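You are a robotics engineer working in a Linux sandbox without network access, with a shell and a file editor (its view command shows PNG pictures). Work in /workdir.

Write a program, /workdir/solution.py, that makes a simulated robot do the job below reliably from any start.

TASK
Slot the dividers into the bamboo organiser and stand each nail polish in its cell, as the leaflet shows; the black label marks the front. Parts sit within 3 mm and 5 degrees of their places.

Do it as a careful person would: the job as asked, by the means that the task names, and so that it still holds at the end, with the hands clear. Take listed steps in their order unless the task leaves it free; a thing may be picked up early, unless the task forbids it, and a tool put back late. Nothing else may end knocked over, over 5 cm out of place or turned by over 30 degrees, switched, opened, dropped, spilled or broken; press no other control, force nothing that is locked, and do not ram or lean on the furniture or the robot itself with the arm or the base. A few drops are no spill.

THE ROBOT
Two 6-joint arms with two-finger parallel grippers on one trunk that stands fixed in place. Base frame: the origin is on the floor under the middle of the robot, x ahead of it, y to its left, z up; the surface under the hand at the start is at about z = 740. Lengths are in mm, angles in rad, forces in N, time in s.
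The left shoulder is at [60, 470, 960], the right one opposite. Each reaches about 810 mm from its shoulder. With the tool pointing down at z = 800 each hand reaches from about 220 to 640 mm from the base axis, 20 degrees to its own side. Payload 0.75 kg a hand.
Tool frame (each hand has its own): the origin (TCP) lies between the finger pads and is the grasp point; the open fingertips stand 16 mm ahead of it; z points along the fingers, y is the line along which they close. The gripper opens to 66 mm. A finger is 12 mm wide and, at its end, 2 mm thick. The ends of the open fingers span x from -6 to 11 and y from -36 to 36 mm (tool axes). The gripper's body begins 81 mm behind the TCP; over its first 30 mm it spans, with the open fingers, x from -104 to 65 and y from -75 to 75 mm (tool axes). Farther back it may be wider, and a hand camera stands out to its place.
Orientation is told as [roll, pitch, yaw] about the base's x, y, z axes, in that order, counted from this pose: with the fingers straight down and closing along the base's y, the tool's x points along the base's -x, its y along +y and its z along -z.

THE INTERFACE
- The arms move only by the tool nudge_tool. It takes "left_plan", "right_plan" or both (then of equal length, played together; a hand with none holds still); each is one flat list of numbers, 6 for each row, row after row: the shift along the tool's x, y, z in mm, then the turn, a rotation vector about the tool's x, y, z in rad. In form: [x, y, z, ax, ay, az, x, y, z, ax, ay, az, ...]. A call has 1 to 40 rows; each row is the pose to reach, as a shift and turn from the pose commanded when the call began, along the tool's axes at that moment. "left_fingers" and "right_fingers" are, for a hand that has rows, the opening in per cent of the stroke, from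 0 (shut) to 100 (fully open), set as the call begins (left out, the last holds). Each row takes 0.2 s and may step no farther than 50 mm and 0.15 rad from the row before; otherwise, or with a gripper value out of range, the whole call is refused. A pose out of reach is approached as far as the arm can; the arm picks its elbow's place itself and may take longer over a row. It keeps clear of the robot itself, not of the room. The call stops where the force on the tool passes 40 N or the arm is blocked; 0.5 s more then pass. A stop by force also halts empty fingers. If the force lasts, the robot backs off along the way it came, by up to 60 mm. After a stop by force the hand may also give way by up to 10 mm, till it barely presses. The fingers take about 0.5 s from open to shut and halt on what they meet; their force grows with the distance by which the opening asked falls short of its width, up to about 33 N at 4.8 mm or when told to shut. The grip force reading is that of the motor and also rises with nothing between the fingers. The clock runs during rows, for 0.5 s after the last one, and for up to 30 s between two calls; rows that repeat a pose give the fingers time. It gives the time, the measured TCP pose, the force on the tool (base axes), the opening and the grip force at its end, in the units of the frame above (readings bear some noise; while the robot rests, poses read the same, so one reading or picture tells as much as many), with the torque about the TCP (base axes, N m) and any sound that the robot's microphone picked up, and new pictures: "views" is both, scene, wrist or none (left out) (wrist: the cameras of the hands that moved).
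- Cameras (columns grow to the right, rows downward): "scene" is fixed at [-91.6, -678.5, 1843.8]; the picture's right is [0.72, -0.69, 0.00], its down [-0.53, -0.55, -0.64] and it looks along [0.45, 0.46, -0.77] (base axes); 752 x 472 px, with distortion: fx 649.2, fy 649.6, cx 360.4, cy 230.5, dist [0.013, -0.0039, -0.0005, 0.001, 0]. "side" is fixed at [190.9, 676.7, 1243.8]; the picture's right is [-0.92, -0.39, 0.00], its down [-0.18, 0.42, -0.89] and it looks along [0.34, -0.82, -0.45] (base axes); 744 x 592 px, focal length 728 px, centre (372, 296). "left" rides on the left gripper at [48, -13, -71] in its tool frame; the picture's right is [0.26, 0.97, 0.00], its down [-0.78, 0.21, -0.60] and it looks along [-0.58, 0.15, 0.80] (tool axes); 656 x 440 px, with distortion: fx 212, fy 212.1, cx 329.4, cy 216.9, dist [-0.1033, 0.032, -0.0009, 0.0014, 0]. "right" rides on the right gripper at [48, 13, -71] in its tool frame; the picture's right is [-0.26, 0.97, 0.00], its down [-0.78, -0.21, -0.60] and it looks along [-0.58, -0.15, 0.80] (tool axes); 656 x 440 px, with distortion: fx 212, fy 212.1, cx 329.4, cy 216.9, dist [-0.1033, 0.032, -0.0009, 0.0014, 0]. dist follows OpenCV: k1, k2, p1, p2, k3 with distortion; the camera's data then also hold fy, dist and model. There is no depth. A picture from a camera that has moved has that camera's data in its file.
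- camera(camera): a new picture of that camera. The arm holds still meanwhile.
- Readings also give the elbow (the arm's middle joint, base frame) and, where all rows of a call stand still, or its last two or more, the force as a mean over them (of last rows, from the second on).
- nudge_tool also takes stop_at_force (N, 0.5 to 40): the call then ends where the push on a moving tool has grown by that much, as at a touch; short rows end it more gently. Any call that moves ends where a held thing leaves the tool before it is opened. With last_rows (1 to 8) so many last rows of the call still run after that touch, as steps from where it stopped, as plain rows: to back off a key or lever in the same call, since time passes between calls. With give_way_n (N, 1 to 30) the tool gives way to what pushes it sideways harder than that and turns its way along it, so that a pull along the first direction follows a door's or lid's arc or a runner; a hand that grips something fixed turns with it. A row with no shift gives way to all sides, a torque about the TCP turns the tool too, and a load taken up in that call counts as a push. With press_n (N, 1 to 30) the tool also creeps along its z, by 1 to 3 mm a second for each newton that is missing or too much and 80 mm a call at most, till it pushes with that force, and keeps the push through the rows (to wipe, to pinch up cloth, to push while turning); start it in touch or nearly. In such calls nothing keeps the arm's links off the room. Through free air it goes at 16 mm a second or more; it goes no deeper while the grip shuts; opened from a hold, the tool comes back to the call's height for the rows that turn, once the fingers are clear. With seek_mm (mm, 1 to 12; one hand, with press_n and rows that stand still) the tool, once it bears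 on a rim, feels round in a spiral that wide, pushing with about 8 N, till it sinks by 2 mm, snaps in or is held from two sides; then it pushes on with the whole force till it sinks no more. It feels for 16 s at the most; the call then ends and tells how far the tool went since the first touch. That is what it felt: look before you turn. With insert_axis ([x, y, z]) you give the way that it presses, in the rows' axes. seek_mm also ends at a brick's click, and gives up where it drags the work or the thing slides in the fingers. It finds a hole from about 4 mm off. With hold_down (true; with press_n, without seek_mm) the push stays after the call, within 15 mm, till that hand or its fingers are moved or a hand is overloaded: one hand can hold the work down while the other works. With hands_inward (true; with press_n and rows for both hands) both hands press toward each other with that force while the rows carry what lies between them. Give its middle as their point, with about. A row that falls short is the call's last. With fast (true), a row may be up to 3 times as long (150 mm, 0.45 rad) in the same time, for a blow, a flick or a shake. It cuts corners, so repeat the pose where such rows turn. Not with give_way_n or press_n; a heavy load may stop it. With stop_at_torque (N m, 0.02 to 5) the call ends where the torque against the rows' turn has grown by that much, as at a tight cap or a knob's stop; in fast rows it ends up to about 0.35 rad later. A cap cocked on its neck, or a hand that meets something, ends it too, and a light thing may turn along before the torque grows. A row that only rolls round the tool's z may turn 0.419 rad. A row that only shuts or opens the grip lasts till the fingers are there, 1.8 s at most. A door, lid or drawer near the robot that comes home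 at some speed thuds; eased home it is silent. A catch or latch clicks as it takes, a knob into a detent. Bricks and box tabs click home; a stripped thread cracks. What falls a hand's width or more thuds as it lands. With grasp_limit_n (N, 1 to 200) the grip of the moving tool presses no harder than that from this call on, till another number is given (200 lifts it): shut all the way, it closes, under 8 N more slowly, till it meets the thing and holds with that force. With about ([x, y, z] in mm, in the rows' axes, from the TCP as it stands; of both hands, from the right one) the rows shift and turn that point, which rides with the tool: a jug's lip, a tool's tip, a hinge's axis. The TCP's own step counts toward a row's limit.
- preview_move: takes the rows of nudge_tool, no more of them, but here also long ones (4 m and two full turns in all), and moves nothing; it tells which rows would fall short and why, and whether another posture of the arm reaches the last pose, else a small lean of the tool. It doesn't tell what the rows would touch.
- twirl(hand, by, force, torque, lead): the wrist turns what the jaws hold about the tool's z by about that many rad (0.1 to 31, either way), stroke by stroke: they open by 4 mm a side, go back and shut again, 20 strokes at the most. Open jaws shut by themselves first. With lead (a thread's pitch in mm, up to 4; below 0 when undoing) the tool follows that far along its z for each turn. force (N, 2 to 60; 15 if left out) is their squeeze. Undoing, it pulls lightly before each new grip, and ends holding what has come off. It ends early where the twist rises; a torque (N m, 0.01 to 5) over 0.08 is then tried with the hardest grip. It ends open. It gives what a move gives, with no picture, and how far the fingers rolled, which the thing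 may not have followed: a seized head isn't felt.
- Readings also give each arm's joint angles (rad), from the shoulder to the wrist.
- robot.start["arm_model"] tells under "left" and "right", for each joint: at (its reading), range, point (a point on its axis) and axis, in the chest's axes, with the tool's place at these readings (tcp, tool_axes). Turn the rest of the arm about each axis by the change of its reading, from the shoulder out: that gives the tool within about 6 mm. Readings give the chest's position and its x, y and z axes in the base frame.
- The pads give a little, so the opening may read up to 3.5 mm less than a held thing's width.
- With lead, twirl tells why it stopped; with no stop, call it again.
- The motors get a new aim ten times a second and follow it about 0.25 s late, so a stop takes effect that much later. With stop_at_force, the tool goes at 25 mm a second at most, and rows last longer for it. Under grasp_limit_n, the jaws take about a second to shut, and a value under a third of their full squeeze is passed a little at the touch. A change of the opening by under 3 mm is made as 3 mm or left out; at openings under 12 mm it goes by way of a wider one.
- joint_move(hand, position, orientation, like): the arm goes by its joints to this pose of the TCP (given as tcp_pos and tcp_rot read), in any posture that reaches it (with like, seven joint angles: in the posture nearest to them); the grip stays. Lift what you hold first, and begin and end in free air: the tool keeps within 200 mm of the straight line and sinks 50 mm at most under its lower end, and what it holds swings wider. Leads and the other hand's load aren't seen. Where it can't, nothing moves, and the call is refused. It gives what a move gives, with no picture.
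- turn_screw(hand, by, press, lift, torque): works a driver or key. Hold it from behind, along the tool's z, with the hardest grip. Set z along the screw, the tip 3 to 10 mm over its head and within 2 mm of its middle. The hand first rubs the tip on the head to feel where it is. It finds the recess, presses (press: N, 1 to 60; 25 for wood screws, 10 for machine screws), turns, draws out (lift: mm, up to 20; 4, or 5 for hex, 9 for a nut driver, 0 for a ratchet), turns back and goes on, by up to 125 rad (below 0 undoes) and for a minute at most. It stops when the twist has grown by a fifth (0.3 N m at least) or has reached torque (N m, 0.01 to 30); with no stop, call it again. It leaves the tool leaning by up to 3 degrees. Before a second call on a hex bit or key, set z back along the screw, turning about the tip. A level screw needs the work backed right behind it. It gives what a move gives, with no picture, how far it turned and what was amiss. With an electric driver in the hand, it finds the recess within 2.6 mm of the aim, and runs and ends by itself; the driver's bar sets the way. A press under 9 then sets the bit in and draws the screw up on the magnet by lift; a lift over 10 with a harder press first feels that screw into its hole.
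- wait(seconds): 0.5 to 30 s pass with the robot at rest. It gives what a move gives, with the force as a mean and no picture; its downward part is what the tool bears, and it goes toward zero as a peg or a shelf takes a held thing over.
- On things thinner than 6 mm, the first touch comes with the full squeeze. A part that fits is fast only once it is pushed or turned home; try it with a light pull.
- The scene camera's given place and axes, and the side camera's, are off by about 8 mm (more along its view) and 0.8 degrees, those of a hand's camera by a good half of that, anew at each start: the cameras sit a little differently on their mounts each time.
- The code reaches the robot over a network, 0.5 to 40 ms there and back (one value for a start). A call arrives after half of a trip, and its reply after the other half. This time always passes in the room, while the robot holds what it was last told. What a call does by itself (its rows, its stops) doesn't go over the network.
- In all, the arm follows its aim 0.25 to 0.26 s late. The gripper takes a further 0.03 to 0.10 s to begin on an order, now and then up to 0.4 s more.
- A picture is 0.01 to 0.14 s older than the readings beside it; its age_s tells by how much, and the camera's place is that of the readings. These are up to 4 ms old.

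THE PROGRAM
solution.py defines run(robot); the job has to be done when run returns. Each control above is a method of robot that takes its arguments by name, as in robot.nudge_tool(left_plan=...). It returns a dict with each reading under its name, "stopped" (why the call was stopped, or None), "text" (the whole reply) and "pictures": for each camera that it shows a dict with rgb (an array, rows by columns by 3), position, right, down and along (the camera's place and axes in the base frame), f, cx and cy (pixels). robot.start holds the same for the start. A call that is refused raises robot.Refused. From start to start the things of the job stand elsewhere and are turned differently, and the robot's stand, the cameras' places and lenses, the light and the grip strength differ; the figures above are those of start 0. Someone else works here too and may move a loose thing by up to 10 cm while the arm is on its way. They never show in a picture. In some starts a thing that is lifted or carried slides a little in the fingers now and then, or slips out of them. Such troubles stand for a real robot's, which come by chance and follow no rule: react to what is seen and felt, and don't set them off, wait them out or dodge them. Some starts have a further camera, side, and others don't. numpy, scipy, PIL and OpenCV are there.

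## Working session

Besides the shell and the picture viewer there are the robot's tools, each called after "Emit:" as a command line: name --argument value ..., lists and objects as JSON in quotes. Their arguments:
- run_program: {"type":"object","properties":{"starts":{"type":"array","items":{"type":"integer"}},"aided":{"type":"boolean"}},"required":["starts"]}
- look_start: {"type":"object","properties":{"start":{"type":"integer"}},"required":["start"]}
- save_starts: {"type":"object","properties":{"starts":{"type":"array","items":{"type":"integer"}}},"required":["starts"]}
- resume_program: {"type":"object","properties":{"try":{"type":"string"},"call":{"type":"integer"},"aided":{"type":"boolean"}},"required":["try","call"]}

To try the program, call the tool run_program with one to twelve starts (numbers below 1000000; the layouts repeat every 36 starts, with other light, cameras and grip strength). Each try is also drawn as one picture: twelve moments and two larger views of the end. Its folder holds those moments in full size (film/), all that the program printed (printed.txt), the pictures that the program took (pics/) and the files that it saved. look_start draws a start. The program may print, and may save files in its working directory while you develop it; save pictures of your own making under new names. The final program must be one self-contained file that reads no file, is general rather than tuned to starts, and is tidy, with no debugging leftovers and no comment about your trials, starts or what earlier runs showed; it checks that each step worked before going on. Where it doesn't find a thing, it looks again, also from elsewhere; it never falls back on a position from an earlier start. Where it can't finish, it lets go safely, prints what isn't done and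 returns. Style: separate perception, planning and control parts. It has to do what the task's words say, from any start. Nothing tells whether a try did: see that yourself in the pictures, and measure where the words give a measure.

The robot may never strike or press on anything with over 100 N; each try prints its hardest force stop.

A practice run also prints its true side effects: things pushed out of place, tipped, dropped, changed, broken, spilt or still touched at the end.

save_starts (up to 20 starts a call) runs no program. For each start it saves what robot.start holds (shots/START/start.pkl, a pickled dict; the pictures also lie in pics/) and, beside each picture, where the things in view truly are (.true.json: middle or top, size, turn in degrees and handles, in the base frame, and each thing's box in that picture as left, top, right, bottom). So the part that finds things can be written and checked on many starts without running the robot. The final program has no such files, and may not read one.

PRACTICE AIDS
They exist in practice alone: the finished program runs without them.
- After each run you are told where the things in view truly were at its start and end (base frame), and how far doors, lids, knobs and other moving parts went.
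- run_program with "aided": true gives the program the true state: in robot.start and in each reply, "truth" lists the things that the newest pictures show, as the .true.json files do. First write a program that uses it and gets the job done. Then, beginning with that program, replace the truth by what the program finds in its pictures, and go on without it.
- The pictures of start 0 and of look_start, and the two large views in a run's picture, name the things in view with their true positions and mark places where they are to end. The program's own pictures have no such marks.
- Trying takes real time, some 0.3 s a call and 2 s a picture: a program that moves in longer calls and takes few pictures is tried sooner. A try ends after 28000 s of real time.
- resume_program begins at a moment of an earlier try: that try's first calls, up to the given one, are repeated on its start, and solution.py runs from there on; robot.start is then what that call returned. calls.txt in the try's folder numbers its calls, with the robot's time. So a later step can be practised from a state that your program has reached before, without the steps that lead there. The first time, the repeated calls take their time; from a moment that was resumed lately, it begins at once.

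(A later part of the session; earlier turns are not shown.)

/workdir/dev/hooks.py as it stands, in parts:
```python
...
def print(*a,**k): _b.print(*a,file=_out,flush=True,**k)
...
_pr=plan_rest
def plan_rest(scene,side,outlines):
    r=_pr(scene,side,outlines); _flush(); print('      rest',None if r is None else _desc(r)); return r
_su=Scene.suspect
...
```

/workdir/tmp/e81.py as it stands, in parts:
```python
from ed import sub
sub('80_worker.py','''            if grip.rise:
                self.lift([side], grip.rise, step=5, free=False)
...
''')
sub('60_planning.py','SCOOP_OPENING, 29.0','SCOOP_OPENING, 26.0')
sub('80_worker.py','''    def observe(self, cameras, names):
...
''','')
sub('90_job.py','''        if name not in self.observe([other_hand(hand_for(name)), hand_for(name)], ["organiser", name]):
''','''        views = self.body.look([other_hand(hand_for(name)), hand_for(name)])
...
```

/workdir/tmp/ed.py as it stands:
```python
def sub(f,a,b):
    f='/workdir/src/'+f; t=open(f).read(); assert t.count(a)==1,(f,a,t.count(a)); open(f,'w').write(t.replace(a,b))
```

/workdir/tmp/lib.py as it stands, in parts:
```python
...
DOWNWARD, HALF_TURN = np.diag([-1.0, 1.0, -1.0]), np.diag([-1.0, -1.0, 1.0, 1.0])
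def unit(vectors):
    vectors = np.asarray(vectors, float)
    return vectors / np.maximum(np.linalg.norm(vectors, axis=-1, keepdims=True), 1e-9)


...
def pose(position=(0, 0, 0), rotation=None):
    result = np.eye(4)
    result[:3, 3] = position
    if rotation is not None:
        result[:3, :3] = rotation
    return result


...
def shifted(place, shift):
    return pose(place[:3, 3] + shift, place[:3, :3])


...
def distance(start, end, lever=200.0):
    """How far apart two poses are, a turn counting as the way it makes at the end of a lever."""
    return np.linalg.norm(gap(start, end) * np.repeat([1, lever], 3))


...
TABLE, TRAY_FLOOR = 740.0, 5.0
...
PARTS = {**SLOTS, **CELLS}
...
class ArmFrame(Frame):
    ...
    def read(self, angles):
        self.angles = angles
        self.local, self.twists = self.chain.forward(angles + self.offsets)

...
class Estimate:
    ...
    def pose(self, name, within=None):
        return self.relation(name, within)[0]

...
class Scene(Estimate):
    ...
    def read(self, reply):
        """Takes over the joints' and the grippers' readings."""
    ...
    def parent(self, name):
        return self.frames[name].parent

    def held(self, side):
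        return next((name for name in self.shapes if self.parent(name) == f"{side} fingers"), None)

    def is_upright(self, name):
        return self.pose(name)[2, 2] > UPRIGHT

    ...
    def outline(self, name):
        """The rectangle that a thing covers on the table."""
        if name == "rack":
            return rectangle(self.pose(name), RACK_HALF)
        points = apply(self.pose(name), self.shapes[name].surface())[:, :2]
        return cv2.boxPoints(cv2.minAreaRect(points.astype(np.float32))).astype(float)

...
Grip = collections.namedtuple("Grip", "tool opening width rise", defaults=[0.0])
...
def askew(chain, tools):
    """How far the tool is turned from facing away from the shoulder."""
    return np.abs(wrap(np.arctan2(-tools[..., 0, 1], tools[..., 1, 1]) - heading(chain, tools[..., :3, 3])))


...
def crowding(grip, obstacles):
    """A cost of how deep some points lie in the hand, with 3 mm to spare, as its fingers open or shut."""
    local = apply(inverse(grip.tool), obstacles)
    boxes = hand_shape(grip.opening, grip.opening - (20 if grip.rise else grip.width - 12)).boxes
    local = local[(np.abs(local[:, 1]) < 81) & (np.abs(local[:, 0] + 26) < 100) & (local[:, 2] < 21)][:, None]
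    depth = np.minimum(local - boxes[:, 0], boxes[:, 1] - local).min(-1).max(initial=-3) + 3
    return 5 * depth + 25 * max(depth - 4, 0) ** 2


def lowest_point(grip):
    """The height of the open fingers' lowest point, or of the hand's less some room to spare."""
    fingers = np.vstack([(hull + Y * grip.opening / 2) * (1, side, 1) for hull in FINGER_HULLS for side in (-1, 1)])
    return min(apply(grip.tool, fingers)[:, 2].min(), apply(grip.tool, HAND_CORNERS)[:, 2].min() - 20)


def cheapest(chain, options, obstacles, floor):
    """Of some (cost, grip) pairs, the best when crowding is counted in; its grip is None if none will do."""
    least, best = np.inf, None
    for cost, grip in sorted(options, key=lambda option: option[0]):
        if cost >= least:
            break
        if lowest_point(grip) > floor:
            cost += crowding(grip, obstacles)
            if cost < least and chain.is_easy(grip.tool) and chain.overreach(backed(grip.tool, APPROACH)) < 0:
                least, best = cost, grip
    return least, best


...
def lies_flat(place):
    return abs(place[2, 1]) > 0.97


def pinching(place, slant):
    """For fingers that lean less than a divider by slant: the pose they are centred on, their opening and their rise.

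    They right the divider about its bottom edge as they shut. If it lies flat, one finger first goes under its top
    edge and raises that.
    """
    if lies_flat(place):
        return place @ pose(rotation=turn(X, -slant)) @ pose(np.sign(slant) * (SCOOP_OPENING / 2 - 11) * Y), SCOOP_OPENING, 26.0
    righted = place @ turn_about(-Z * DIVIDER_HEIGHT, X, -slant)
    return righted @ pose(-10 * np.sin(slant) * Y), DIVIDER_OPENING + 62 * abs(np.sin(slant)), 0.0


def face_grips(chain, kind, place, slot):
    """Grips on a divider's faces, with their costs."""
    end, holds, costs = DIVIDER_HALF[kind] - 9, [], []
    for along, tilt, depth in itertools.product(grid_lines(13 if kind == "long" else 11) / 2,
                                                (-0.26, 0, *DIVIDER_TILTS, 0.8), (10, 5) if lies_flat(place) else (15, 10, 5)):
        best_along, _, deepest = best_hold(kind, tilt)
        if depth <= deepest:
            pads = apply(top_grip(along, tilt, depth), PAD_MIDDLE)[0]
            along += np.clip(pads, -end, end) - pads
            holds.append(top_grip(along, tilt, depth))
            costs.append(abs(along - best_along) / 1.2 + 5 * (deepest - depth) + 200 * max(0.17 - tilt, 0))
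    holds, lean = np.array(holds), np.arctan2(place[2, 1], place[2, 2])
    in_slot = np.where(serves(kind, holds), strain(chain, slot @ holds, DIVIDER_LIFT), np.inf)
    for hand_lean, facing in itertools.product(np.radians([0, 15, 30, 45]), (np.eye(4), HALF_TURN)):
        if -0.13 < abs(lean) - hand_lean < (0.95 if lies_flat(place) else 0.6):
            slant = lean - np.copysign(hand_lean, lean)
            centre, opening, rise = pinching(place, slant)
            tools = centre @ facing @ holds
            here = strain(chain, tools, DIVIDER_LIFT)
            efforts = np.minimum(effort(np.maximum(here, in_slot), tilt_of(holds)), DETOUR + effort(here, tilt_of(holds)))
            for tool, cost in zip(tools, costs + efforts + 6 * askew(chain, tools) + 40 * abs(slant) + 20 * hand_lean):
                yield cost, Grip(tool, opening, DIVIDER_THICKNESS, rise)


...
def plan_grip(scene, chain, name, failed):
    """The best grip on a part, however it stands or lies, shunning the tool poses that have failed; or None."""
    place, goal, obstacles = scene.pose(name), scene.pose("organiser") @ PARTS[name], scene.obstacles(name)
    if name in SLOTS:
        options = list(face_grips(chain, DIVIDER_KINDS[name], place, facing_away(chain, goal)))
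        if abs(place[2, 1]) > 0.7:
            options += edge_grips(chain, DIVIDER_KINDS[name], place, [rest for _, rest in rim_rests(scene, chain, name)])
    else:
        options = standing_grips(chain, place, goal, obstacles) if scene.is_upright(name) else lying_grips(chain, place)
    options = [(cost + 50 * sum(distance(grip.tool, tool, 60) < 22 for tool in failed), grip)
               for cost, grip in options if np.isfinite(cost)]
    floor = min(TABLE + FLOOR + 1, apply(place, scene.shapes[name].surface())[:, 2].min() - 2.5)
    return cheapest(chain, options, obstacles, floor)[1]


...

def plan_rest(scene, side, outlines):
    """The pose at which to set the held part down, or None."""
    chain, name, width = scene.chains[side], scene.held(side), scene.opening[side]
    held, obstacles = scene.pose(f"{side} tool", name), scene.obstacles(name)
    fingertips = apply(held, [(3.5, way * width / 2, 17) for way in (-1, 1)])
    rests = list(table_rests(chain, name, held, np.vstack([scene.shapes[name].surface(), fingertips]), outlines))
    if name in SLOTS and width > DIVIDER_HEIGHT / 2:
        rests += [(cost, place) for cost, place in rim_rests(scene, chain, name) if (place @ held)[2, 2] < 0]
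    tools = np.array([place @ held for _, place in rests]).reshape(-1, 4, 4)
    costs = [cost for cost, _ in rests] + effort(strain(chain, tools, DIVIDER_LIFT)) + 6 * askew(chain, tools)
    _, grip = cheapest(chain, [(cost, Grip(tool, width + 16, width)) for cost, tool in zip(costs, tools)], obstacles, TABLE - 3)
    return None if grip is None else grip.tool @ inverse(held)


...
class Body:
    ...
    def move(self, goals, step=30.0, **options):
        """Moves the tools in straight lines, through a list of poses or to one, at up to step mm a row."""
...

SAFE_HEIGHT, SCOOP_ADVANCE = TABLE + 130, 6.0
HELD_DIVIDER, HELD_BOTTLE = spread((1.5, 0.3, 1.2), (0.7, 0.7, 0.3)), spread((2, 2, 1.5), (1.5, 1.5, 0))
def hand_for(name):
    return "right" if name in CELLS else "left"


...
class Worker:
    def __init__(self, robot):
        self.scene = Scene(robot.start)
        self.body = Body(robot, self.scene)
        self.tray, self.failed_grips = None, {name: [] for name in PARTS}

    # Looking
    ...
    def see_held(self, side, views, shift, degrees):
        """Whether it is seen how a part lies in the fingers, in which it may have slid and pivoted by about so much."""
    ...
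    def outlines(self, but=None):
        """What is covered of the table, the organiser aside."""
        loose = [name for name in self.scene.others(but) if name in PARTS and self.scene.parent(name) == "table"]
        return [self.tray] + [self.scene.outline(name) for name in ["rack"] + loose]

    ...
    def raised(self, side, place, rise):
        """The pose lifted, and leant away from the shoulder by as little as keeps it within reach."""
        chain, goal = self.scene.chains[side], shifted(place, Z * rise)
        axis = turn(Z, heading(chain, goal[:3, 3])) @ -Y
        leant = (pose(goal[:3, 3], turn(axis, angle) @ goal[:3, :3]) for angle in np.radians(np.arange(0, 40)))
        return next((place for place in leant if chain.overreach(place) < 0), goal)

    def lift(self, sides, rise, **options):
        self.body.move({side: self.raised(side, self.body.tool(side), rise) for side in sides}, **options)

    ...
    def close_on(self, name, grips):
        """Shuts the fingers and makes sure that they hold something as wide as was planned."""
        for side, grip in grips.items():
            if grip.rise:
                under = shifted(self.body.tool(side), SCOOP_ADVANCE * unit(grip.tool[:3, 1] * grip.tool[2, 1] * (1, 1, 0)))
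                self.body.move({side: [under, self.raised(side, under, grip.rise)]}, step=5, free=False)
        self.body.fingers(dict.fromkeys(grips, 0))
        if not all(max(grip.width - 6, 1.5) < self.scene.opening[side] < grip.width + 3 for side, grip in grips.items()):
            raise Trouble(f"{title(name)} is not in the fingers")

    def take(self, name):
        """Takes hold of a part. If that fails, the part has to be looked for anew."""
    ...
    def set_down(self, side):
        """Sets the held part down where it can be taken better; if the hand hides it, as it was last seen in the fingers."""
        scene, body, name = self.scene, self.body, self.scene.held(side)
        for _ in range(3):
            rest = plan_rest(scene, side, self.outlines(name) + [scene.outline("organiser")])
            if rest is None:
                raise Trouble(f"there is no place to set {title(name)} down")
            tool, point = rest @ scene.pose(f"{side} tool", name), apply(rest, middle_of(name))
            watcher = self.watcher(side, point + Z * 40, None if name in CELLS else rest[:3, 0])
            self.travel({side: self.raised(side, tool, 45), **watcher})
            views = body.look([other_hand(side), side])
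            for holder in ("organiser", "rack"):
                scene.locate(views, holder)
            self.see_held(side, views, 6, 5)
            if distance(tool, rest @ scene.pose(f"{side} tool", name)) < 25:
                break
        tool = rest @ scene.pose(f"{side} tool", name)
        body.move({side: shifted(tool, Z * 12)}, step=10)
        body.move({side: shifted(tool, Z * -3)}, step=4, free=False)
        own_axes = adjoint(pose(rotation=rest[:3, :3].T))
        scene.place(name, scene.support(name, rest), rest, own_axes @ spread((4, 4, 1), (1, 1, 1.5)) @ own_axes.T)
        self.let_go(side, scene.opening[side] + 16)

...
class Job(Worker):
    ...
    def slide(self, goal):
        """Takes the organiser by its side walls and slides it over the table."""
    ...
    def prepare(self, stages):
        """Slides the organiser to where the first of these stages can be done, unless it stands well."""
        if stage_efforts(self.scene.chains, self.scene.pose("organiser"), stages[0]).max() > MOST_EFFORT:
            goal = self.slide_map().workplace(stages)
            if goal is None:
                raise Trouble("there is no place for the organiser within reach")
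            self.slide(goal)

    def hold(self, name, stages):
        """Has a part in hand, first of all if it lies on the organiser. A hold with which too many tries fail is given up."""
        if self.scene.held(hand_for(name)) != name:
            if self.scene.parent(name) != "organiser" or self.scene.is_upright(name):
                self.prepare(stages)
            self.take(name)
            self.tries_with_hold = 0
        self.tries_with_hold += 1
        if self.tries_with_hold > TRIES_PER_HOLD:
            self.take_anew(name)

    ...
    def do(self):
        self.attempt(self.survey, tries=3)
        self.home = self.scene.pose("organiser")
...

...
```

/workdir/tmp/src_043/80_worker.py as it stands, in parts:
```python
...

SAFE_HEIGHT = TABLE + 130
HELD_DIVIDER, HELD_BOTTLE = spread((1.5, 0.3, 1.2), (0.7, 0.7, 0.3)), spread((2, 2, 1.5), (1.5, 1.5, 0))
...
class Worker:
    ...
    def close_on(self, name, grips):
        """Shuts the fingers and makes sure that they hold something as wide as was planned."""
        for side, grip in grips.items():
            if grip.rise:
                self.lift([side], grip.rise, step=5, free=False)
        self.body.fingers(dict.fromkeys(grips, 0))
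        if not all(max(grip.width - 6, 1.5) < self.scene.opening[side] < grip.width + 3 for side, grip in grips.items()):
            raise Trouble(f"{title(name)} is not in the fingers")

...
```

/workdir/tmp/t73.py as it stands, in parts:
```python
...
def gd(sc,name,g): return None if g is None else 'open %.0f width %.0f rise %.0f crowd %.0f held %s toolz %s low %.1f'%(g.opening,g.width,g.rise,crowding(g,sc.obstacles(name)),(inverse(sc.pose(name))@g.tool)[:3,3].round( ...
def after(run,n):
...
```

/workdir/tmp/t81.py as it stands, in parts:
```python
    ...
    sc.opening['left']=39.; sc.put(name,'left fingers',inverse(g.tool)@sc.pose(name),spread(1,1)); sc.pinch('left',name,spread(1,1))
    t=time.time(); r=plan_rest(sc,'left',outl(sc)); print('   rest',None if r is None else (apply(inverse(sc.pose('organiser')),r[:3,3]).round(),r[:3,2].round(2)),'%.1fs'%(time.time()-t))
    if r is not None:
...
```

View /workdir/tmp/a.png

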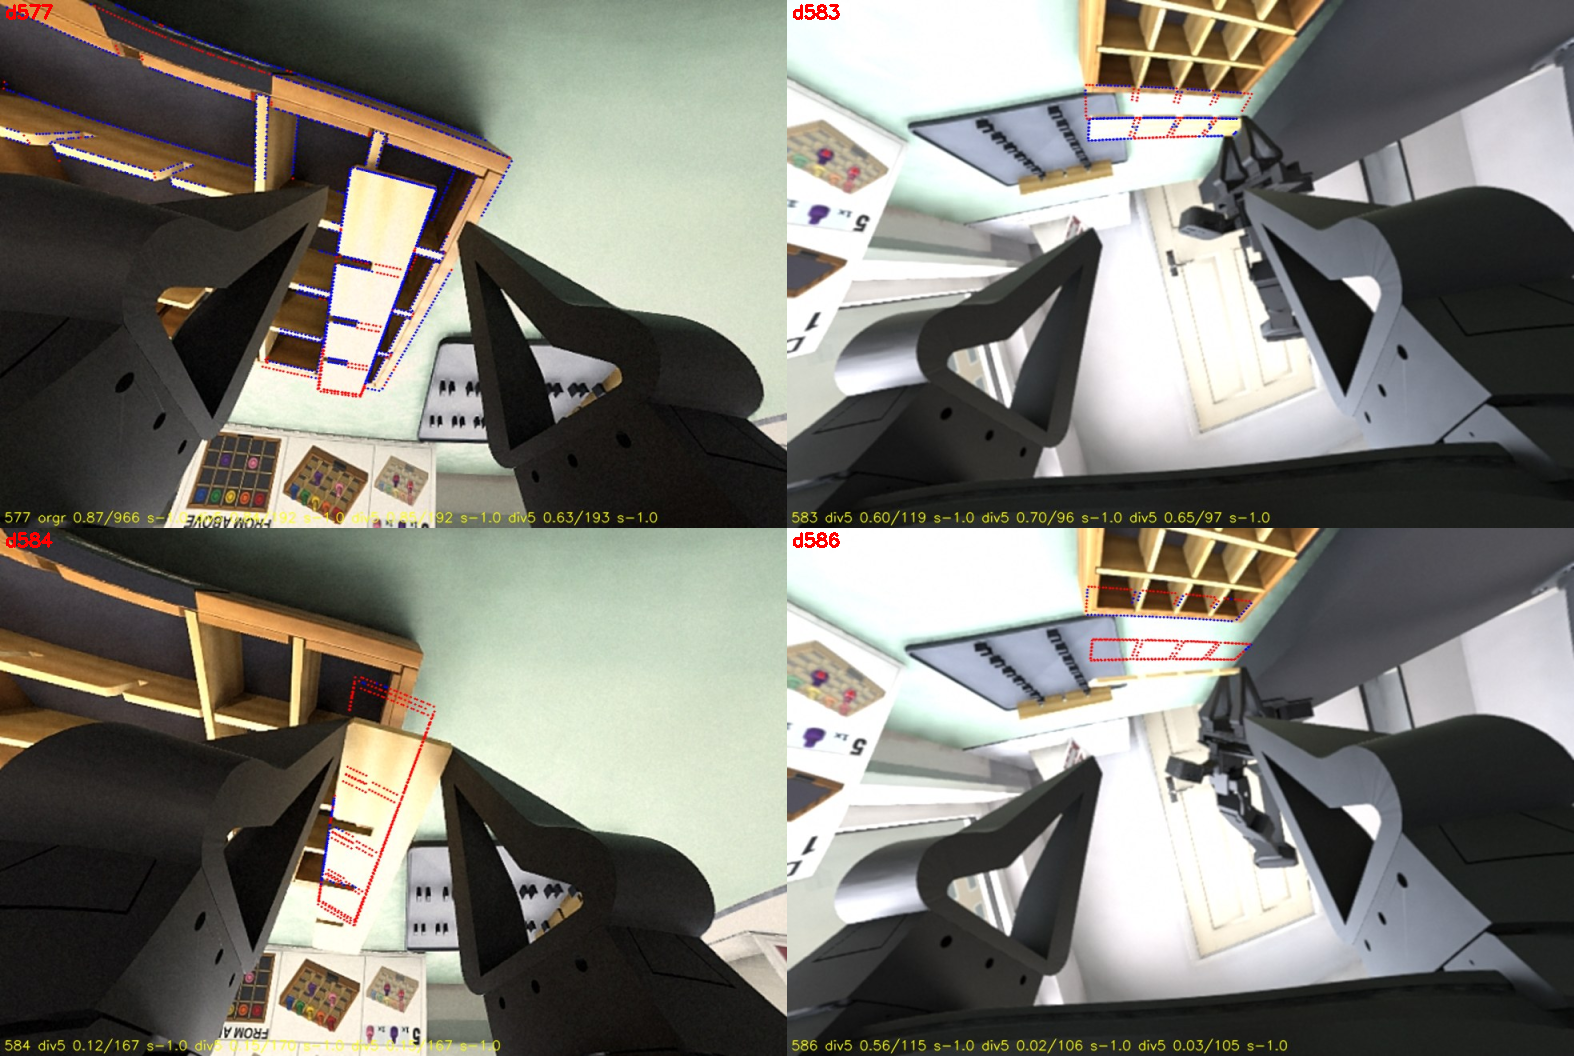

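```bash
cd /workdir/tmp && cp lib.py lib_old.py && cat > e82.py <<'E'
from ed import sub
sub('80_worker.py','''                under = shifted(self.body.tool(side), SCOOP_ADVANCE * unit(grip.tool[:3, 1] * grip.tool[2, 1] * (1, 1, 0)))
                self.body.move({side: [under, self.raised(side, under, grip.rise)]}, step=5, free=False)
''','''                self.lift([side], grip.rise, step=5, free=False)
''')
sub('80_worker.py','SAFE_HEIGHT, SCOOP_ADVANCE = TABLE + 130, 6.0','SAFE_HEIGHT = TABLE + 130')
sub('60_planning.py','''    They right the divider about its bottom edge as they shut. If it lies flat, one finger first goes under its top
    edge and raises that.
''','''    They right the divider about its bottom edge as they shut. If it lies flat, one finger first goes under its top
    edge and raises that; the steeper this finger is, the sooner the divider slides off it.
''')
sub('60_planning.py','''    for hand_lean, facing in itertools.product(np.radians([0, 15, 30, 45]), (np.eye(4), HALF_TURN)):
''','''    hand_leans = np.radians([30, 45, 53] if lies_flat(place) else [0, 15, 30, 45])
    for hand_lean, facing in itertools.product(hand_leans, (np.eye(4), HALF_TURN)):
''')
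sub('60_planning.py','''            for tool, cost in zip(tools, costs + efforts + 6 * askew(chain, tools) + 40 * abs(slant) + 20 * hand_lean):
''','''            leaning = 20 * hand_lean + 40 * abs(slant) + 250 * max(abs(slant) - 0.68, 0)
            for tool, cost in zip(tools, costs + efforts + 6 * askew(chain, tools) + leaning):
''')
sub('60_planning.py','''def cheapest(chain, options, obstacles, floor):
    """Of some (cost, grip) pairs, the best when crowding is counted in; its grip is None if none will do."""
    least, best = np.inf, None
    for cost, grip in sorted(options, key=lambda option: option[0]):
        if cost >= least:
            break
        if lowest_point(grip) > floor:
            cost += crowding(grip, obstacles)
''','''def cheapest(chain, options, obstacles, floor, shunned=()):
    """Of some (cost, grip) pairs the best, with crowding and nearness to shunned tool poses counted in; or (inf, None)."""
    least, best = np.inf, None
    for cost, grip in sorted(options, key=lambda option: option[0]):
        if cost >= least:
            break
        if lowest_point(grip) > floor:
            cost += crowding(grip, obstacles) + 50 * sum(distance(grip.tool, tool, 60) < 22 for tool in shunned)
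''')
sub('60_planning.py','''    return 5 * depth + 25 * max(depth - 4, 0) ** 2
''','''    return 5 * depth + 25 * max(depth - 4, 0) ** 2 if depth < 10 else np.inf
''')
sub('60_planning.py','''    options = [(cost + 50 * sum(distance(grip.tool, tool, 60) < 22 for tool in failed), grip)
               for cost, grip in options if np.isfinite(cost)]
''','')
sub('60_planning.py','return cheapest(chain, options, obstacles, floor)[1]','return cheapest(chain, options, obstacles, floor, failed)[1]')
sub('60_planning.py','''def plan_rest(scene, side, outlines):
    """The pose at which to set the held part down, or None."""
''','''def plan_rest(scene, side, outlines, tried):
    """The pose at which to set the held part down, shunning the tool poses that were tried for that; or None."""
''')
sub('60_planning.py','''    _, grip = cheapest(chain, [(cost, Grip(tool, width + 16, width)) for cost, tool in zip(costs, tools)], obstacles, TABLE - 3)
''','''    options = [(cost, Grip(tool, width + 16, width)) for cost, tool in zip(costs, tools)]
    _, grip = cheapest(chain, options, obstacles, TABLE - 3, tried)
''')
sub('80_worker.py','''        self.tray, self.failed_grips = None, {name: [] for name in PARTS}
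''','''        self.tray, self.failed_grips, self.tried_rests = None, {name: [] for name in PARTS}, {name: [] for name in PARTS}
''')
sub('80_worker.py','self.outlines(name) + [scene.outline("organiser")])','self.outlines(name) + [scene.outline("organiser")], self.tried_rests[name])')
sub('80_worker.py','self.see_held(side, views, 6, 5)','self.see_held(side, views[::-1], 6, 5)')
sub('80_worker.py','''        body.move({side: shifted(tool, Z * 12)}, step=10)
''','''        self.tried_rests[name].append(tool)
        body.move({side: shifted(tool, Z * 12)}, step=10)
''')
sub('90_job.py','''        """Has a part in hand, first of all if it lies on the organiser. A hold with which too many tries fail is given up."""
        if self.scene.held(hand_for(name)) != name:
            if self.scene.parent(name) != "organiser" or self.scene.is_upright(name):
                self.prepare(stages)
            self.take(name)
''','''        """Has a part in hand. A hold with which too many tries fail is given up.

        The organiser is not slid while a fallen part lies on it, and is slid out of the way of one that lies too close.
        """
        scene, side = self.scene, hand_for(name)
        if scene.held(side) != name:
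            if scene.parent(name) != "organiser" or scene.is_upright(name):
                self.prepare(stages)
            if not scene.is_upright(name) and scene.parent(name) == "table" and not plan_grip(scene, scene.chains[side], name, ()):
                self.slide(self.home)
            self.take(name)
''')
t=open('/workdir/dev/hooks.py').read()
t=t.replace("def plan_rest(scene,side,outlines):\n    r=_pr(scene,side,outlines)","def plan_rest(scene,side,outlines,tried):\n    r=_pr(scene,side,outlines,tried)")
open('/workdir/dev/hooks.py','w').write(t)
E
python e82.py && cd .. && python build.py lib && python tmp/lint.py; cd tmp; sed -i "s/plan_rest(sc,'left',outl(sc))/plan_rest(sc,'left',outl(sc),[])/" t81.py; python t81.py; cat > t84.py <<'E'
from t73 import *
for run,n,name in [('045_start192',611,'divider 5'),('045_start195',397,'divider 5'),('045_start178',365+14,'divider 3')]:
    sc=after(run,n); t=time.time(); g=plan_grip(sc,sc.chains['left'],name,[]); print(run,n,sc.parent(name),sc.pose(name)[:3,3].round(),gd(sc,name,g),'%.0fs'%(time.time()-t))
E
python t84.py
```

```text
unused def run
unused arg effect place
2443 lines; longer than 120/130/140: [69, 1, 0]
042_start189 508 open 56 width 40 rise 0 crowd 0 held [ 22.  -9. -20.] toolz [-0.   -0.01 -1.  ] low 753.4 1.5s askew 0.05
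   rest (array([-250.,  282.,    8.]), array([-0.97,  0.25,  0.  ])) 1.9s
   then open 56 width 40 rise 0 crowd 0 held [ 29. -12. -20.] toolz [-0.  0. -1.] low 744.1 1.5s
042_start189 552 open 56 width 40 rise 0 crowd 0 held [ 29. -12. -20.] toolz [ 0.01 -0.   -1.  ] low 739.1 1.5s askew 1.79
   rest (array([-13., 150.,  49.]), array([ 0.55,  0.83, -0.  ])) 2.0s
   then open 52 width 5 rise 26 crowd 16 held [-23.  -6. -17.] toolz [-0.29 -0.75 -0.59] low 758.3 1.5s
042_start189 568 open 56 width 40 rise 0 crowd 0 held [ 29. -12. -20.] toolz [ 0.01 -0.01 -1.  ] low 739.3 1.5s askew 1.86
   rest (array([-38., 150.,  48.]), array([ 0.55,  0.83, -0.  ])) 2.1s
   then open 52 width 5 rise 26 crowd 8 held [-22.  -7. -14.] toolz [-0.08 -0.74 -0.67] low 763.6 1.6s
042_start182 407 open 56 width 40 rise 0 crowd 437 held [ 96.  15. -20.] toolz [ 0.21 -0.01 -0.98] low 759.7 2.3s askew 0.08
   rest (array([ 13., 150.,  48.]), array([ 0.08,  1.  , -0.  ])) 3.0s
   then open 52 width 5 rise 26 crowd 8 held [-25.   7. -14.] toolz [-0.05 -0.71 -0.71] low 766.5 2.4s
042_start182 437 open 56 width 40 rise 0 crowd 1 held [ 93.   9. -20.] toolz [ 0.05 -0.01 -1.  ] low 782.4 2.2s askew 0.83
   rest (array([ 13., 150.,  48.]), array([ 0.08,  1.  , -0.  ])) 3.0s
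   then open 52 width 5 rise 26 crowd 8 held [-26.   7. -14.] toolz [-0.05 -0.71 -0.71] low 766.4 2.5s
042_start185 259 open 56 width 40 rise 0 crowd 10 held [ 22.   9. -20.] toolz [-0.   -0.03 -1.  ] low 751.4 0.6s askew 0.52
   rest (array([ 13., 150.,  49.]), array([ 0.25,  0.97, -0.  ])) 1.4s
   then open 52 width 5 rise 26 crowd 16 held [ 26.   6. -17.] toolz [-0.2  -0.77 -0.6 ] low 761.3 0.6s
042_start189 142 open 56 width 40 rise 0 crowd 0 held [-118.  -12.  -20.] toolz [ 0.01  0.5  -0.87] low 749.9 4.4s askew 0.62
   rest (array([125., -13.,  49.]), array([ 0.86,  0.51, -0.  ])) 4.1s
   then open 52 width 5 rise 26 crowd 16 held [-20.  -4. -18.] toolz [-0.4  -0.63 -0.66] low 759.4 3.8s
042_start179 144 open 56 width 40 rise 0 crowd 5 held [-118.    9.  -20.] toolz [ 0.   -0.01 -1.  ] low 754.4 1.3s askew 0.19
   rest (array([ 13., 150.,  49.]), array([0.18, 0.98, 0.  ])) 1.4s
   then open 52 width 5 rise 26 crowd 19 held [  0.   4. -18.] toolz [-0.12 -0.7  -0.71] low 762.3 1.4s
045_start192 611 table [383. 135. 745.] None 2s
045_start195 397 rack [597. 405. 759.] open 56 width 40 rise 0 crowd 456 held [-96. -13. -20.] toolz [ 0.21 -0.01 -0.98] low 755.0 2s
045_start178 379 organiser [360. 106. 788.] open 52 width 5 rise 26 crowd 41 held [-97.   2. -18.] toolz [ 0.03 -0.71 -0.71] low 761.7 1s
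```

```bash
cd /workdir && grep -n "not scene.is_upright(name) and scene.parent" -B12 -A14 src/90_job.py; cat dev/opts.json; wc -l src/*
```

```text
71-                raise Trouble("there is no place for the organiser within reach")
72-            self.slide(goal)
73-
74-    def hold(self, name, stages):
75-        """Has a part in hand. A hold with which too many tries fail is given up.
76-
77-        The organiser is not slid while a fallen part lies on it, and is slid out of the way of one that lies too close.
78-        """
79-        scene, side = self.scene, hand_for(name)
80-        if scene.held(side) != name:
81-            if scene.parent(name) != "organiser" or scene.is_upright(name):
82-                self.prepare(stages)
83:            if not scene.is_upright(name) and scene.parent(name) == "table" and not plan_grip(scene, scene.chains[side], name, ()):
84-                self.slide(self.home)
85-            self.take(name)
86-            self.tries_with_hold = 0
87-        self.tries_with_hold += 1
88-        if self.tries_with_hold > TRIES_PER_HOLD:
89-            self.take_anew(name)
90-
91-    def take_anew(self, name):
92-        self.set_down(hand_for(name))
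93-        raise Trouble(f"{title(name)} cannot be brought to its place as it is held")
94-
95-    # Dividers. Their slot is given in the organiser's frame, with its x pointing away from the shoulder.
96-
97-    def misfit(self, name, slot):
{"slip":[52,65,3.0],"only":["divider 1","divider 2","divider 3","divider 4","divider 5","divider 6","divider 7"]}
     7 src/00_head.py
   219 src/10_geometry.py
   241 src/20_models.py
   321 src/30_vision.py
   103 src/40_estimate.py
   312 src/50_scene.py
   282 src/60_planning.py
   141 src/65_places.py
   211 src/70_control.py
   249 src/80_worker.py
   338 src/90_job.py
  2424 total
```

```bash
cd /workdir && cat src/90_job.py
```

```text
# --------------------------------------------------------------------------------------------------
# Control, part 3: the job, step by step. A step starts from what the scene holds, checks its result
# and raises Trouble if that is amiss; the hands are then made safe and the step is tried again.
# --------------------------------------------------------------------------------------------------

TRIES, TRIES_PER_HOLD = 12, 4
INSET, SLOPE = 3.0, 16.0
TOLERANCE, CENTRING = 2.5, 1.7


class Job(Worker):
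    def __init__(self, robot):
        super().__init__(robot)
        self.home, self.undone, self.pushed, self.tries_with_hold = None, list(PARTS), set(), 0

    # The organiser

    def survey(self):
        """Finds all things, and by its label the organiser's front."""
        scene = self.scene
        self.search(["organiser", "rack", *CELLS])
        feet = np.array([scene.pose(colour)[:2, 3] for colour in CELLS])
        self.tray = rectangle(pose((*(feet.max(0) + feet.min(0)) / 2, 0)), np.ptp(feet, axis=0) / 2 + 41)
        for lookout in LOOKOUTS[2:]:
            self.go_to_lookout(lookout)
            votes = sum(scene.label_side(view) for view in self.body.look(SIDES) if scene.locate([view], "organiser"))
            if votes < 0:
                scene.place("organiser", "table", scene.pose("organiser") @ HALF_TURN, level_spread(5, 2))
            if votes:
                return
        raise Trouble("the organiser's label is not seen")

    def slide_map(self):
        return SlideMap(self.scene.chains, self.scene.pose("organiser"), self.outlines())

    def slide(self, goal):
        """Takes the organiser by its side walls and slides it over the table."""
        body, scene = self.body, self.scene

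        def route():
            path = self.slide_map().path(goal)
            holds, count = plan_wall_grips(scene.chains, path)
            if count < 2:
                raise Trouble("there is no free way for the organiser")
            place = scene.pose("organiser")
            return path[:count], {side: Grip(place @ hold, WALL_OPENING, WALL + RIB) for side, hold in holds.items()}

        for _ in range(4):
            if distance(scene.pose("organiser"), goal) < 10:
                return
            grips = self.reach_for("organiser", lambda: route()[1], {})
            path = route()[0]
            self.close_on("organiser", grips)
            holds = {side: scene.pose(f"{side} tool", "organiser") for side in SIDES}
            places = [blend(a, b, part) for a, b in zip([scene.pose("organiser"), *path[1:]], path[1:]) for part in (0.5, 1)]
            try:
                body.follow({side: [place @ holds[side] for place in places] for side in SIDES}, free=False, rest=2)
            finally:
                moved = blend(*[body.tool(side) @ inverse(holds[side]) for side in SIDES], 0.5)
                scene.place("organiser", "table", flat_pose(*moved[:2, 3], path[0][2, 3], yaw_of(moved)), level_spread(5, 2))
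            body.fingers(dict.fromkeys(SIDES, WALL_OPENING))
            self.lift(SIDES, 70)
            self.expect(SIDES, "organiser")
        raise Trouble("the organiser does not slide to where it is wanted")

    def prepare(self, stages):
        """Slides the organiser to where the first of these stages can be done, unless it stands well."""
        if stage_efforts(self.scene.chains, self.scene.pose("organiser"), stages[0]).max() > MOST_EFFORT:
            goal = self.slide_map().workplace(stages)
            if goal is None:
                raise Trouble("there is no place for the organiser within reach")
            self.slide(goal)

    def hold(self, name, stages):
        """Has a part in hand. A hold with which too many tries fail is given up.

        The organiser is not slid while a fallen part lies on it, and is slid out of the way of one that lies too close.
        """
        scene, side = self.scene, hand_for(name)
        if scene.held(side) != name:
            if scene.parent(name) != "organiser" or scene.is_upright(name):
                self.prepare(stages)
            if not scene.is_upright(name) and scene.parent(name) == "table" and not plan_grip(scene, scene.chains[side], name, ()):
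                self.slide(self.home)
            self.take(name)
            self.tries_with_hold = 0
        self.tries_with_hold += 1
        if self.tries_with_hold > TRIES_PER_HOLD:
            self.take_anew(name)

    def take_anew(self, name):
        self.set_down(hand_for(name))
        raise Trouble(f"{title(name)} cannot be brought to its place as it is held")

    # Dividers. Their slot is given in the organiser's frame, with its x pointing away from the shoulder.

    def misfit(self, name, slot):
        """A divider's two bottom corners in its slot's frame: how far along it, sideways and over the rim they are."""
        ends = np.outer((-1, 1), X * DIVIDER_HALF[DIVIDER_KINDS[name]])
        place = nearest_half_turn(self.scene.pose(name, "organiser"), slot)
        return (apply(inverse(slot) @ place, ends - Z * DIVIDER_HEIGHT) - ends).T

    def is_in_grooves(self, name):
        along, aside, above = self.misfit(name, SLOTS[name])
        return self.scene.is_upright(name) and np.abs(along).max() < 10 and np.abs(aside).max() < 4 and above.max() < -5

    def entry(self, name, slot, inset, near, far):
        """The tool's pose that holds the divider at its slot: so far from the near wall, its ends this high."""
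        divider = self.scene.pose("organiser") @ slot @ entry_pose(DIVIDER_KINDS[name], inset, near, far)
        return divider @ self.scene.pose("left tool", name)

    def is_well_held(self, name, slot):
        """Whether the divider can go all the way into its slot as it lies in the fingers."""
        tools = np.array([self.entry(name, slot, INSET, 0, SLOPE), self.entry(name, slot, 0, -DIVIDER_HEIGHT, -DIVIDER_HEIGHT)])
        return (serves(DIVIDER_KINDS[name], self.scene.pose("left tool", name))
                and strain(self.scene.chains["left"], tools, 0, slack=6).max() <= 0)

    def hover(self, name, slot):
        """Brings the held divider over its slot, near end low, and sees how it lies in the fingers."""
        scene, place = self.scene, self.scene.pose("organiser") @ slot
        for _ in range(4):
            if not self.is_well_held(name, slot):
                self.take_anew(name)
            above = self.entry(name, slot, INSET, 24, 24 + SLOPE)
            self.travel({"left": self.raised("left", above, 10), **self.watcher("left", place[:3, 3] + Z * 15, place[:3, 0])},
                        clear=RIM + 35)
            self.body.move({"left": self.raised("left", above, 0)}, step=8)
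            self.watch("left", 6, 4)
            if (np.abs(self.misfit(name, slot) - [(INSET, INSET), (0, 0), (24, 24 + SLOPE)]).max() < 8
                    and serves(DIVIDER_KINDS[name], scene.pose("left tool", name))):
                return
        raise Trouble(f"{title(name)} does not come over its slot")

    def feel_in(self, name, start, end, way, swing, swings, offset=0.0):
        """Moves the held divider while swinging one of its ends from side to side, so that this finds its groove."""
        arm, corner = self.body.arms["left"], X * way * DIVIDER_HALF[DIVIDER_KINDS[name]] - Z * DIVIDER_HEIGHT
        held, goals = self.scene.pose(name, "left tool"), []
        for part in np.linspace(0, 1, 6 * swings + 1)[1:]:
            tool = blend(start, end, part)
            point, anchor = apply(tool @ held, [corner, corner * (-1, 1, 1)])
            goals.append(arm.swung(tool, anchor, point, way * offset + swing * np.sin(swings * np.pi * part)))
        self.body.follow({"left": goals}, free=False)

    def enter_near_groove(self, name, slot):
        """Sets the near end into its groove and draws it against the wall."""
        for height in (12, 4):
            tool = self.entry(name, slot, INSET, height, height + SLOPE)
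            corner = apply(tool @ self.scene.pose(name, "left tool"), (-DIVIDER_HALF[DIVIDER_KINDS[name]], 0, -DIVIDER_HEIGHT))
            tool = self.body.arms["left"].eased(tool, corner)
            self.body.move({"left": tool}, step=6)
        inside, along = shifted(tool, -12 * Z), (self.scene.pose("organiser") @ slot)[:3, 0]
        self.feel_in(name, tool, inside, -1, 3.0, 3)
        self.feel_in(name, inside, shifted(inside, -4 * Z - (INSET + 2.5) * along), -1, 1.5, 2)
        self.watch("left", 0.7, 3)
        if self.misfit(name, slot)[2, 0] > -3:
            raise Trouble(f"{title(name)} does not find its first groove")

    def enter_far_groove(self, name, slot):
        """Lowers the far end, the near one staying against the wall, and goes on lower while it is not seen to be in."""
        near, far = np.minimum(self.misfit(name, slot)[2], (-7, 4))
        start = self.entry(name, slot, -1.5, near, far)
        self.body.move({"left": start}, step=5, free=False)
        for depth in (10, 14, 18):
            end = self.entry(name, slot, -4, min(near, 3 - depth), min(far - 6, -depth))
            self.feel_in(name, start, end, 1, 3.0, 5, -self.misfit(name, slot)[1, 1])
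            self.watch("left", 0.7, 3)
            start, (near, far) = self.body.tool("left"), self.misfit(name, slot)[2]
            if max(near, far) < -2.5:
                return
            if not -22 < near < -3:
                break
        raise Trouble(f"{title(name)} does not find its second groove")

    def push_home(self, name, slot):
        """Levels the divider in its grooves and pushes it down, the harder the more it sticks; then lets go."""
        body, scene = self.body, self.scene
        depth, floor = min(self.misfit(name, slot)[2].min(), -12), -DIVIDER_HEIGHT
        body.move({"left": [self.entry(name, slot, -1, z, z) for z in (depth, floor - 4)]}, step=6, free=False)
        for beyond in (12, 22):
            if self.misfit(name, slot)[2].mean() > floor + 1:
                body.move({"left": self.raised("left", self.entry(name, slot, -1, floor, floor), -beyond)}, step=6, free=False)
        between_walls = shifted(scene.pose(name, "organiser"), -self.misfit(name, slot)[0].mean() * slot[:3, 0])
        scene.put(name, "organiser", between_walls, spread((0.6, 0.4, 3), (0.3, 1.5, 0.2)))
        scene.loosen("organiser", level_spread(1.5, 0.5))
        self.let_go("left", DIVIDER_OPENING)

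    def fit_divider(self, name):
        """Puts a divider in. One that sticks in its grooves is pushed once more, and after that drawn out again."""
        scene = self.scene
        if name in scene.lost:
            self.seek(name)
        started = not scene.held("left") and self.is_in_grooves(name)
        if started and self.check(name):
            return
        self.hold(name, ["long", "short", "bottles"][DIVIDER_KINDS[name] == "short":])
        slot = inverse(scene.pose("organiser")) @ facing_away(scene.chains["left"], scene.pose("organiser") @ SLOTS[name])
        if started and name not in self.pushed:
            self.pushed.add(name)
        else:
            self.pushed.discard(name)
            if self.body.tool("left")[2, 3] < TABLE + RIM + 40:
                self.lift(["left"], DIVIDER_LIFT, step=15)
            self.hover(name, slot)
            self.enter_near_groove(name, slot)
            self.enter_far_groove(name, slot)
        self.push_home(name, slot)
        if not self.check(name):
            raise Trouble(f"{title(name)} does not go all the way down")

    # Bottles

    def put_bottle(self, colour):
        """Lowers the held bottle into the middle of its cell and lets go."""
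        body, scene = self.body, self.scene
        turned = plan_turn(scene, scene.chains["right"], colour)
        if turned is None:
            self.take_anew(colour)

        def tool_at(height):
            return scene.pose("organiser") @ CELLS[colour] @ pose(Z * height) @ turned @ scene.pose("right tool", colour)

        watcher = self.watcher("right", apply(scene.pose("organiser") @ CELLS[colour], Z * (RIM + 9)))
        self.travel({"right": self.raised("right", tool_at(BOTTLE_LIFT), 0), **watcher})
        self.expect(["left"], "organiser")
        self.travel({"right": tool_at(RIM + 22)})
        body.move({"right": tool_at(RIM + 12)}, step=10)
        self.watch("right", 5, 3)
        if distance(body.tool("right"), tool_at(RIM + 12), 60) > 12:
            raise Trouble(f"{title(colour)} is not over its cell")
        for heights in [(RIM - 3, 22, 11, 2.5)] + [(16, 9, 2.5)] * 4:
            body.descend({"right": tool_at(0)}, heights, scene.pose(colour, "right tool")[:3, 3])
            foot = scene.pose(colour, "organiser")[:2, 3]
            if np.linalg.norm(foot - CELLS[colour][:2, 3]) < 1.1:
                break
        scene.put(colour, "organiser", flat_pose(*foot, FLOOR, yaw_of(turned)), spread((2, 2, 0.3), (0.5, 0.5, 0)))
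        self.let_go("right", BOTTLE_RELEASE)

    def stand_bottle(self, colour):
        if colour in self.scene.lost:
            self.seek(colour)
        if not self.scene.held("right") and self.error(colour) < 10 and self.check(colour):
            return
        self.hold(colour, ["bottles"])
        self.put_bottle(colour)
        if not self.check(colour):
            raise Trouble(f"{title(colour)} is not in the middle of its cell")

    # Checks

    def error(self, name):
        """How far a part is from its place. For a divider in its grooves that is how high it still stands."""
        if name in CELLS:
            return distance(self.scene.pose(name, "organiser"), CELLS[name], 0) if self.scene.is_upright(name) else np.inf
        return self.misfit(name, SLOTS[name])[2].max() + DIVIDER_HEIGHT if self.is_in_grooves(name) else np.inf

    def check(self, name):
        """Whether both hands' cameras see a part well within the tolerance of its place."""
        views = self.body.look([other_hand(hand_for(name)), hand_for(name)])
        self.scene.locate(views, "organiser")
        if not self.scene.locate(views, name):
            self.scene.lose(name)
            raise Trouble(f"{title(name)} is not seen at its place")
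        good = self.error(name) < (CENTRING if name in CELLS else TOLERANCE)
        if good and name in SLOTS:
            self.scene.put(name, "organiser", SLOTS[name], spread((0.3, 0.2, 0.1), 0.1))
        return good

    def inspect(self, names):
        """Looks at the organiser from three sides; gives those of the parts that are not seen at their places."""
        scene, side, seen = self.scene, hand_for(names[0]), set()
        for name in names:
            scene.loosen(name, spread((2, 2, 0), 0) if name in CELLS else spread((0, 0, 1.5), (0, 0.5, 0)))
        for view in self.tour(side, viewpoints(scene.chains[side], apply(scene.pose("organiser"), Z * RIM))):
            seen |= {name for name in names if scene.track(view, name)}
        amiss = [name for name in names if name not in seen or self.error(name) > TOLERANCE]
        for name in names:
            if name in SLOTS and name not in amiss:
                scene.put(name, "organiser", SLOTS[name], spread((0.3, 0.2, 0.1), 0.1))
        return amiss

    # The whole job

    def attempt(self, step, *arguments, tries=TRIES):
        for count in range(1, tries + 1):
            try:
                self.recover()
                return step(*arguments)
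            except Trouble:
                if count == tries:
                    raise

    def slide_home(self):
        try:
            self.attempt(self.slide, self.home, tries=4)
        except Trouble as trouble:
            print("The organiser is not back where it stood:", trouble)

    def put_all(self, step, names, last=False):
        """Puts parts in, after the last ones slides the organiser home, and mends what an inspection then shows."""
        amiss = names
        for _ in range(3):
            for name in amiss:
                self.attempt(step, name)
                self.undone.remove(name)
            if last:
                self.slide_home()
            amiss = self.attempt(self.inspect, names)
            self.undone += amiss
            if not amiss:
                return
        raise Trouble("not all parts stay in their places")

    def do(self):
        self.attempt(self.survey, tries=3)
        self.home = self.scene.pose("organiser")
        self.put_all(self.fit_divider, list(SLOTS))
        self.put_all(self.stand_bottle, list(CELLS), last=True)

    def withdraw(self):
        """Sets down what is still held, puts an unfinished organiser back if its way is known, and takes both hands away."""
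        for side in SIDES:
            if self.scene.held(side):
                self.set_down(side)
        if self.undone and self.home is not None and not self.scene.lost:
            self.slide_home()
        self.go_to_lookout(LOOKOUTS[-1])


def run(robot):
    job = Job(robot)
    try:
        job.do()
    except Trouble as trouble:
        print(f"Stopped: {trouble}. Not in place:", ", ".join(map(title, job.undone)) or "nothing that is known")
    try:
        job.attempt(job.withdraw, tries=3)
    except Trouble as trouble:
        print("The hands could not be taken clear:", trouble)
```

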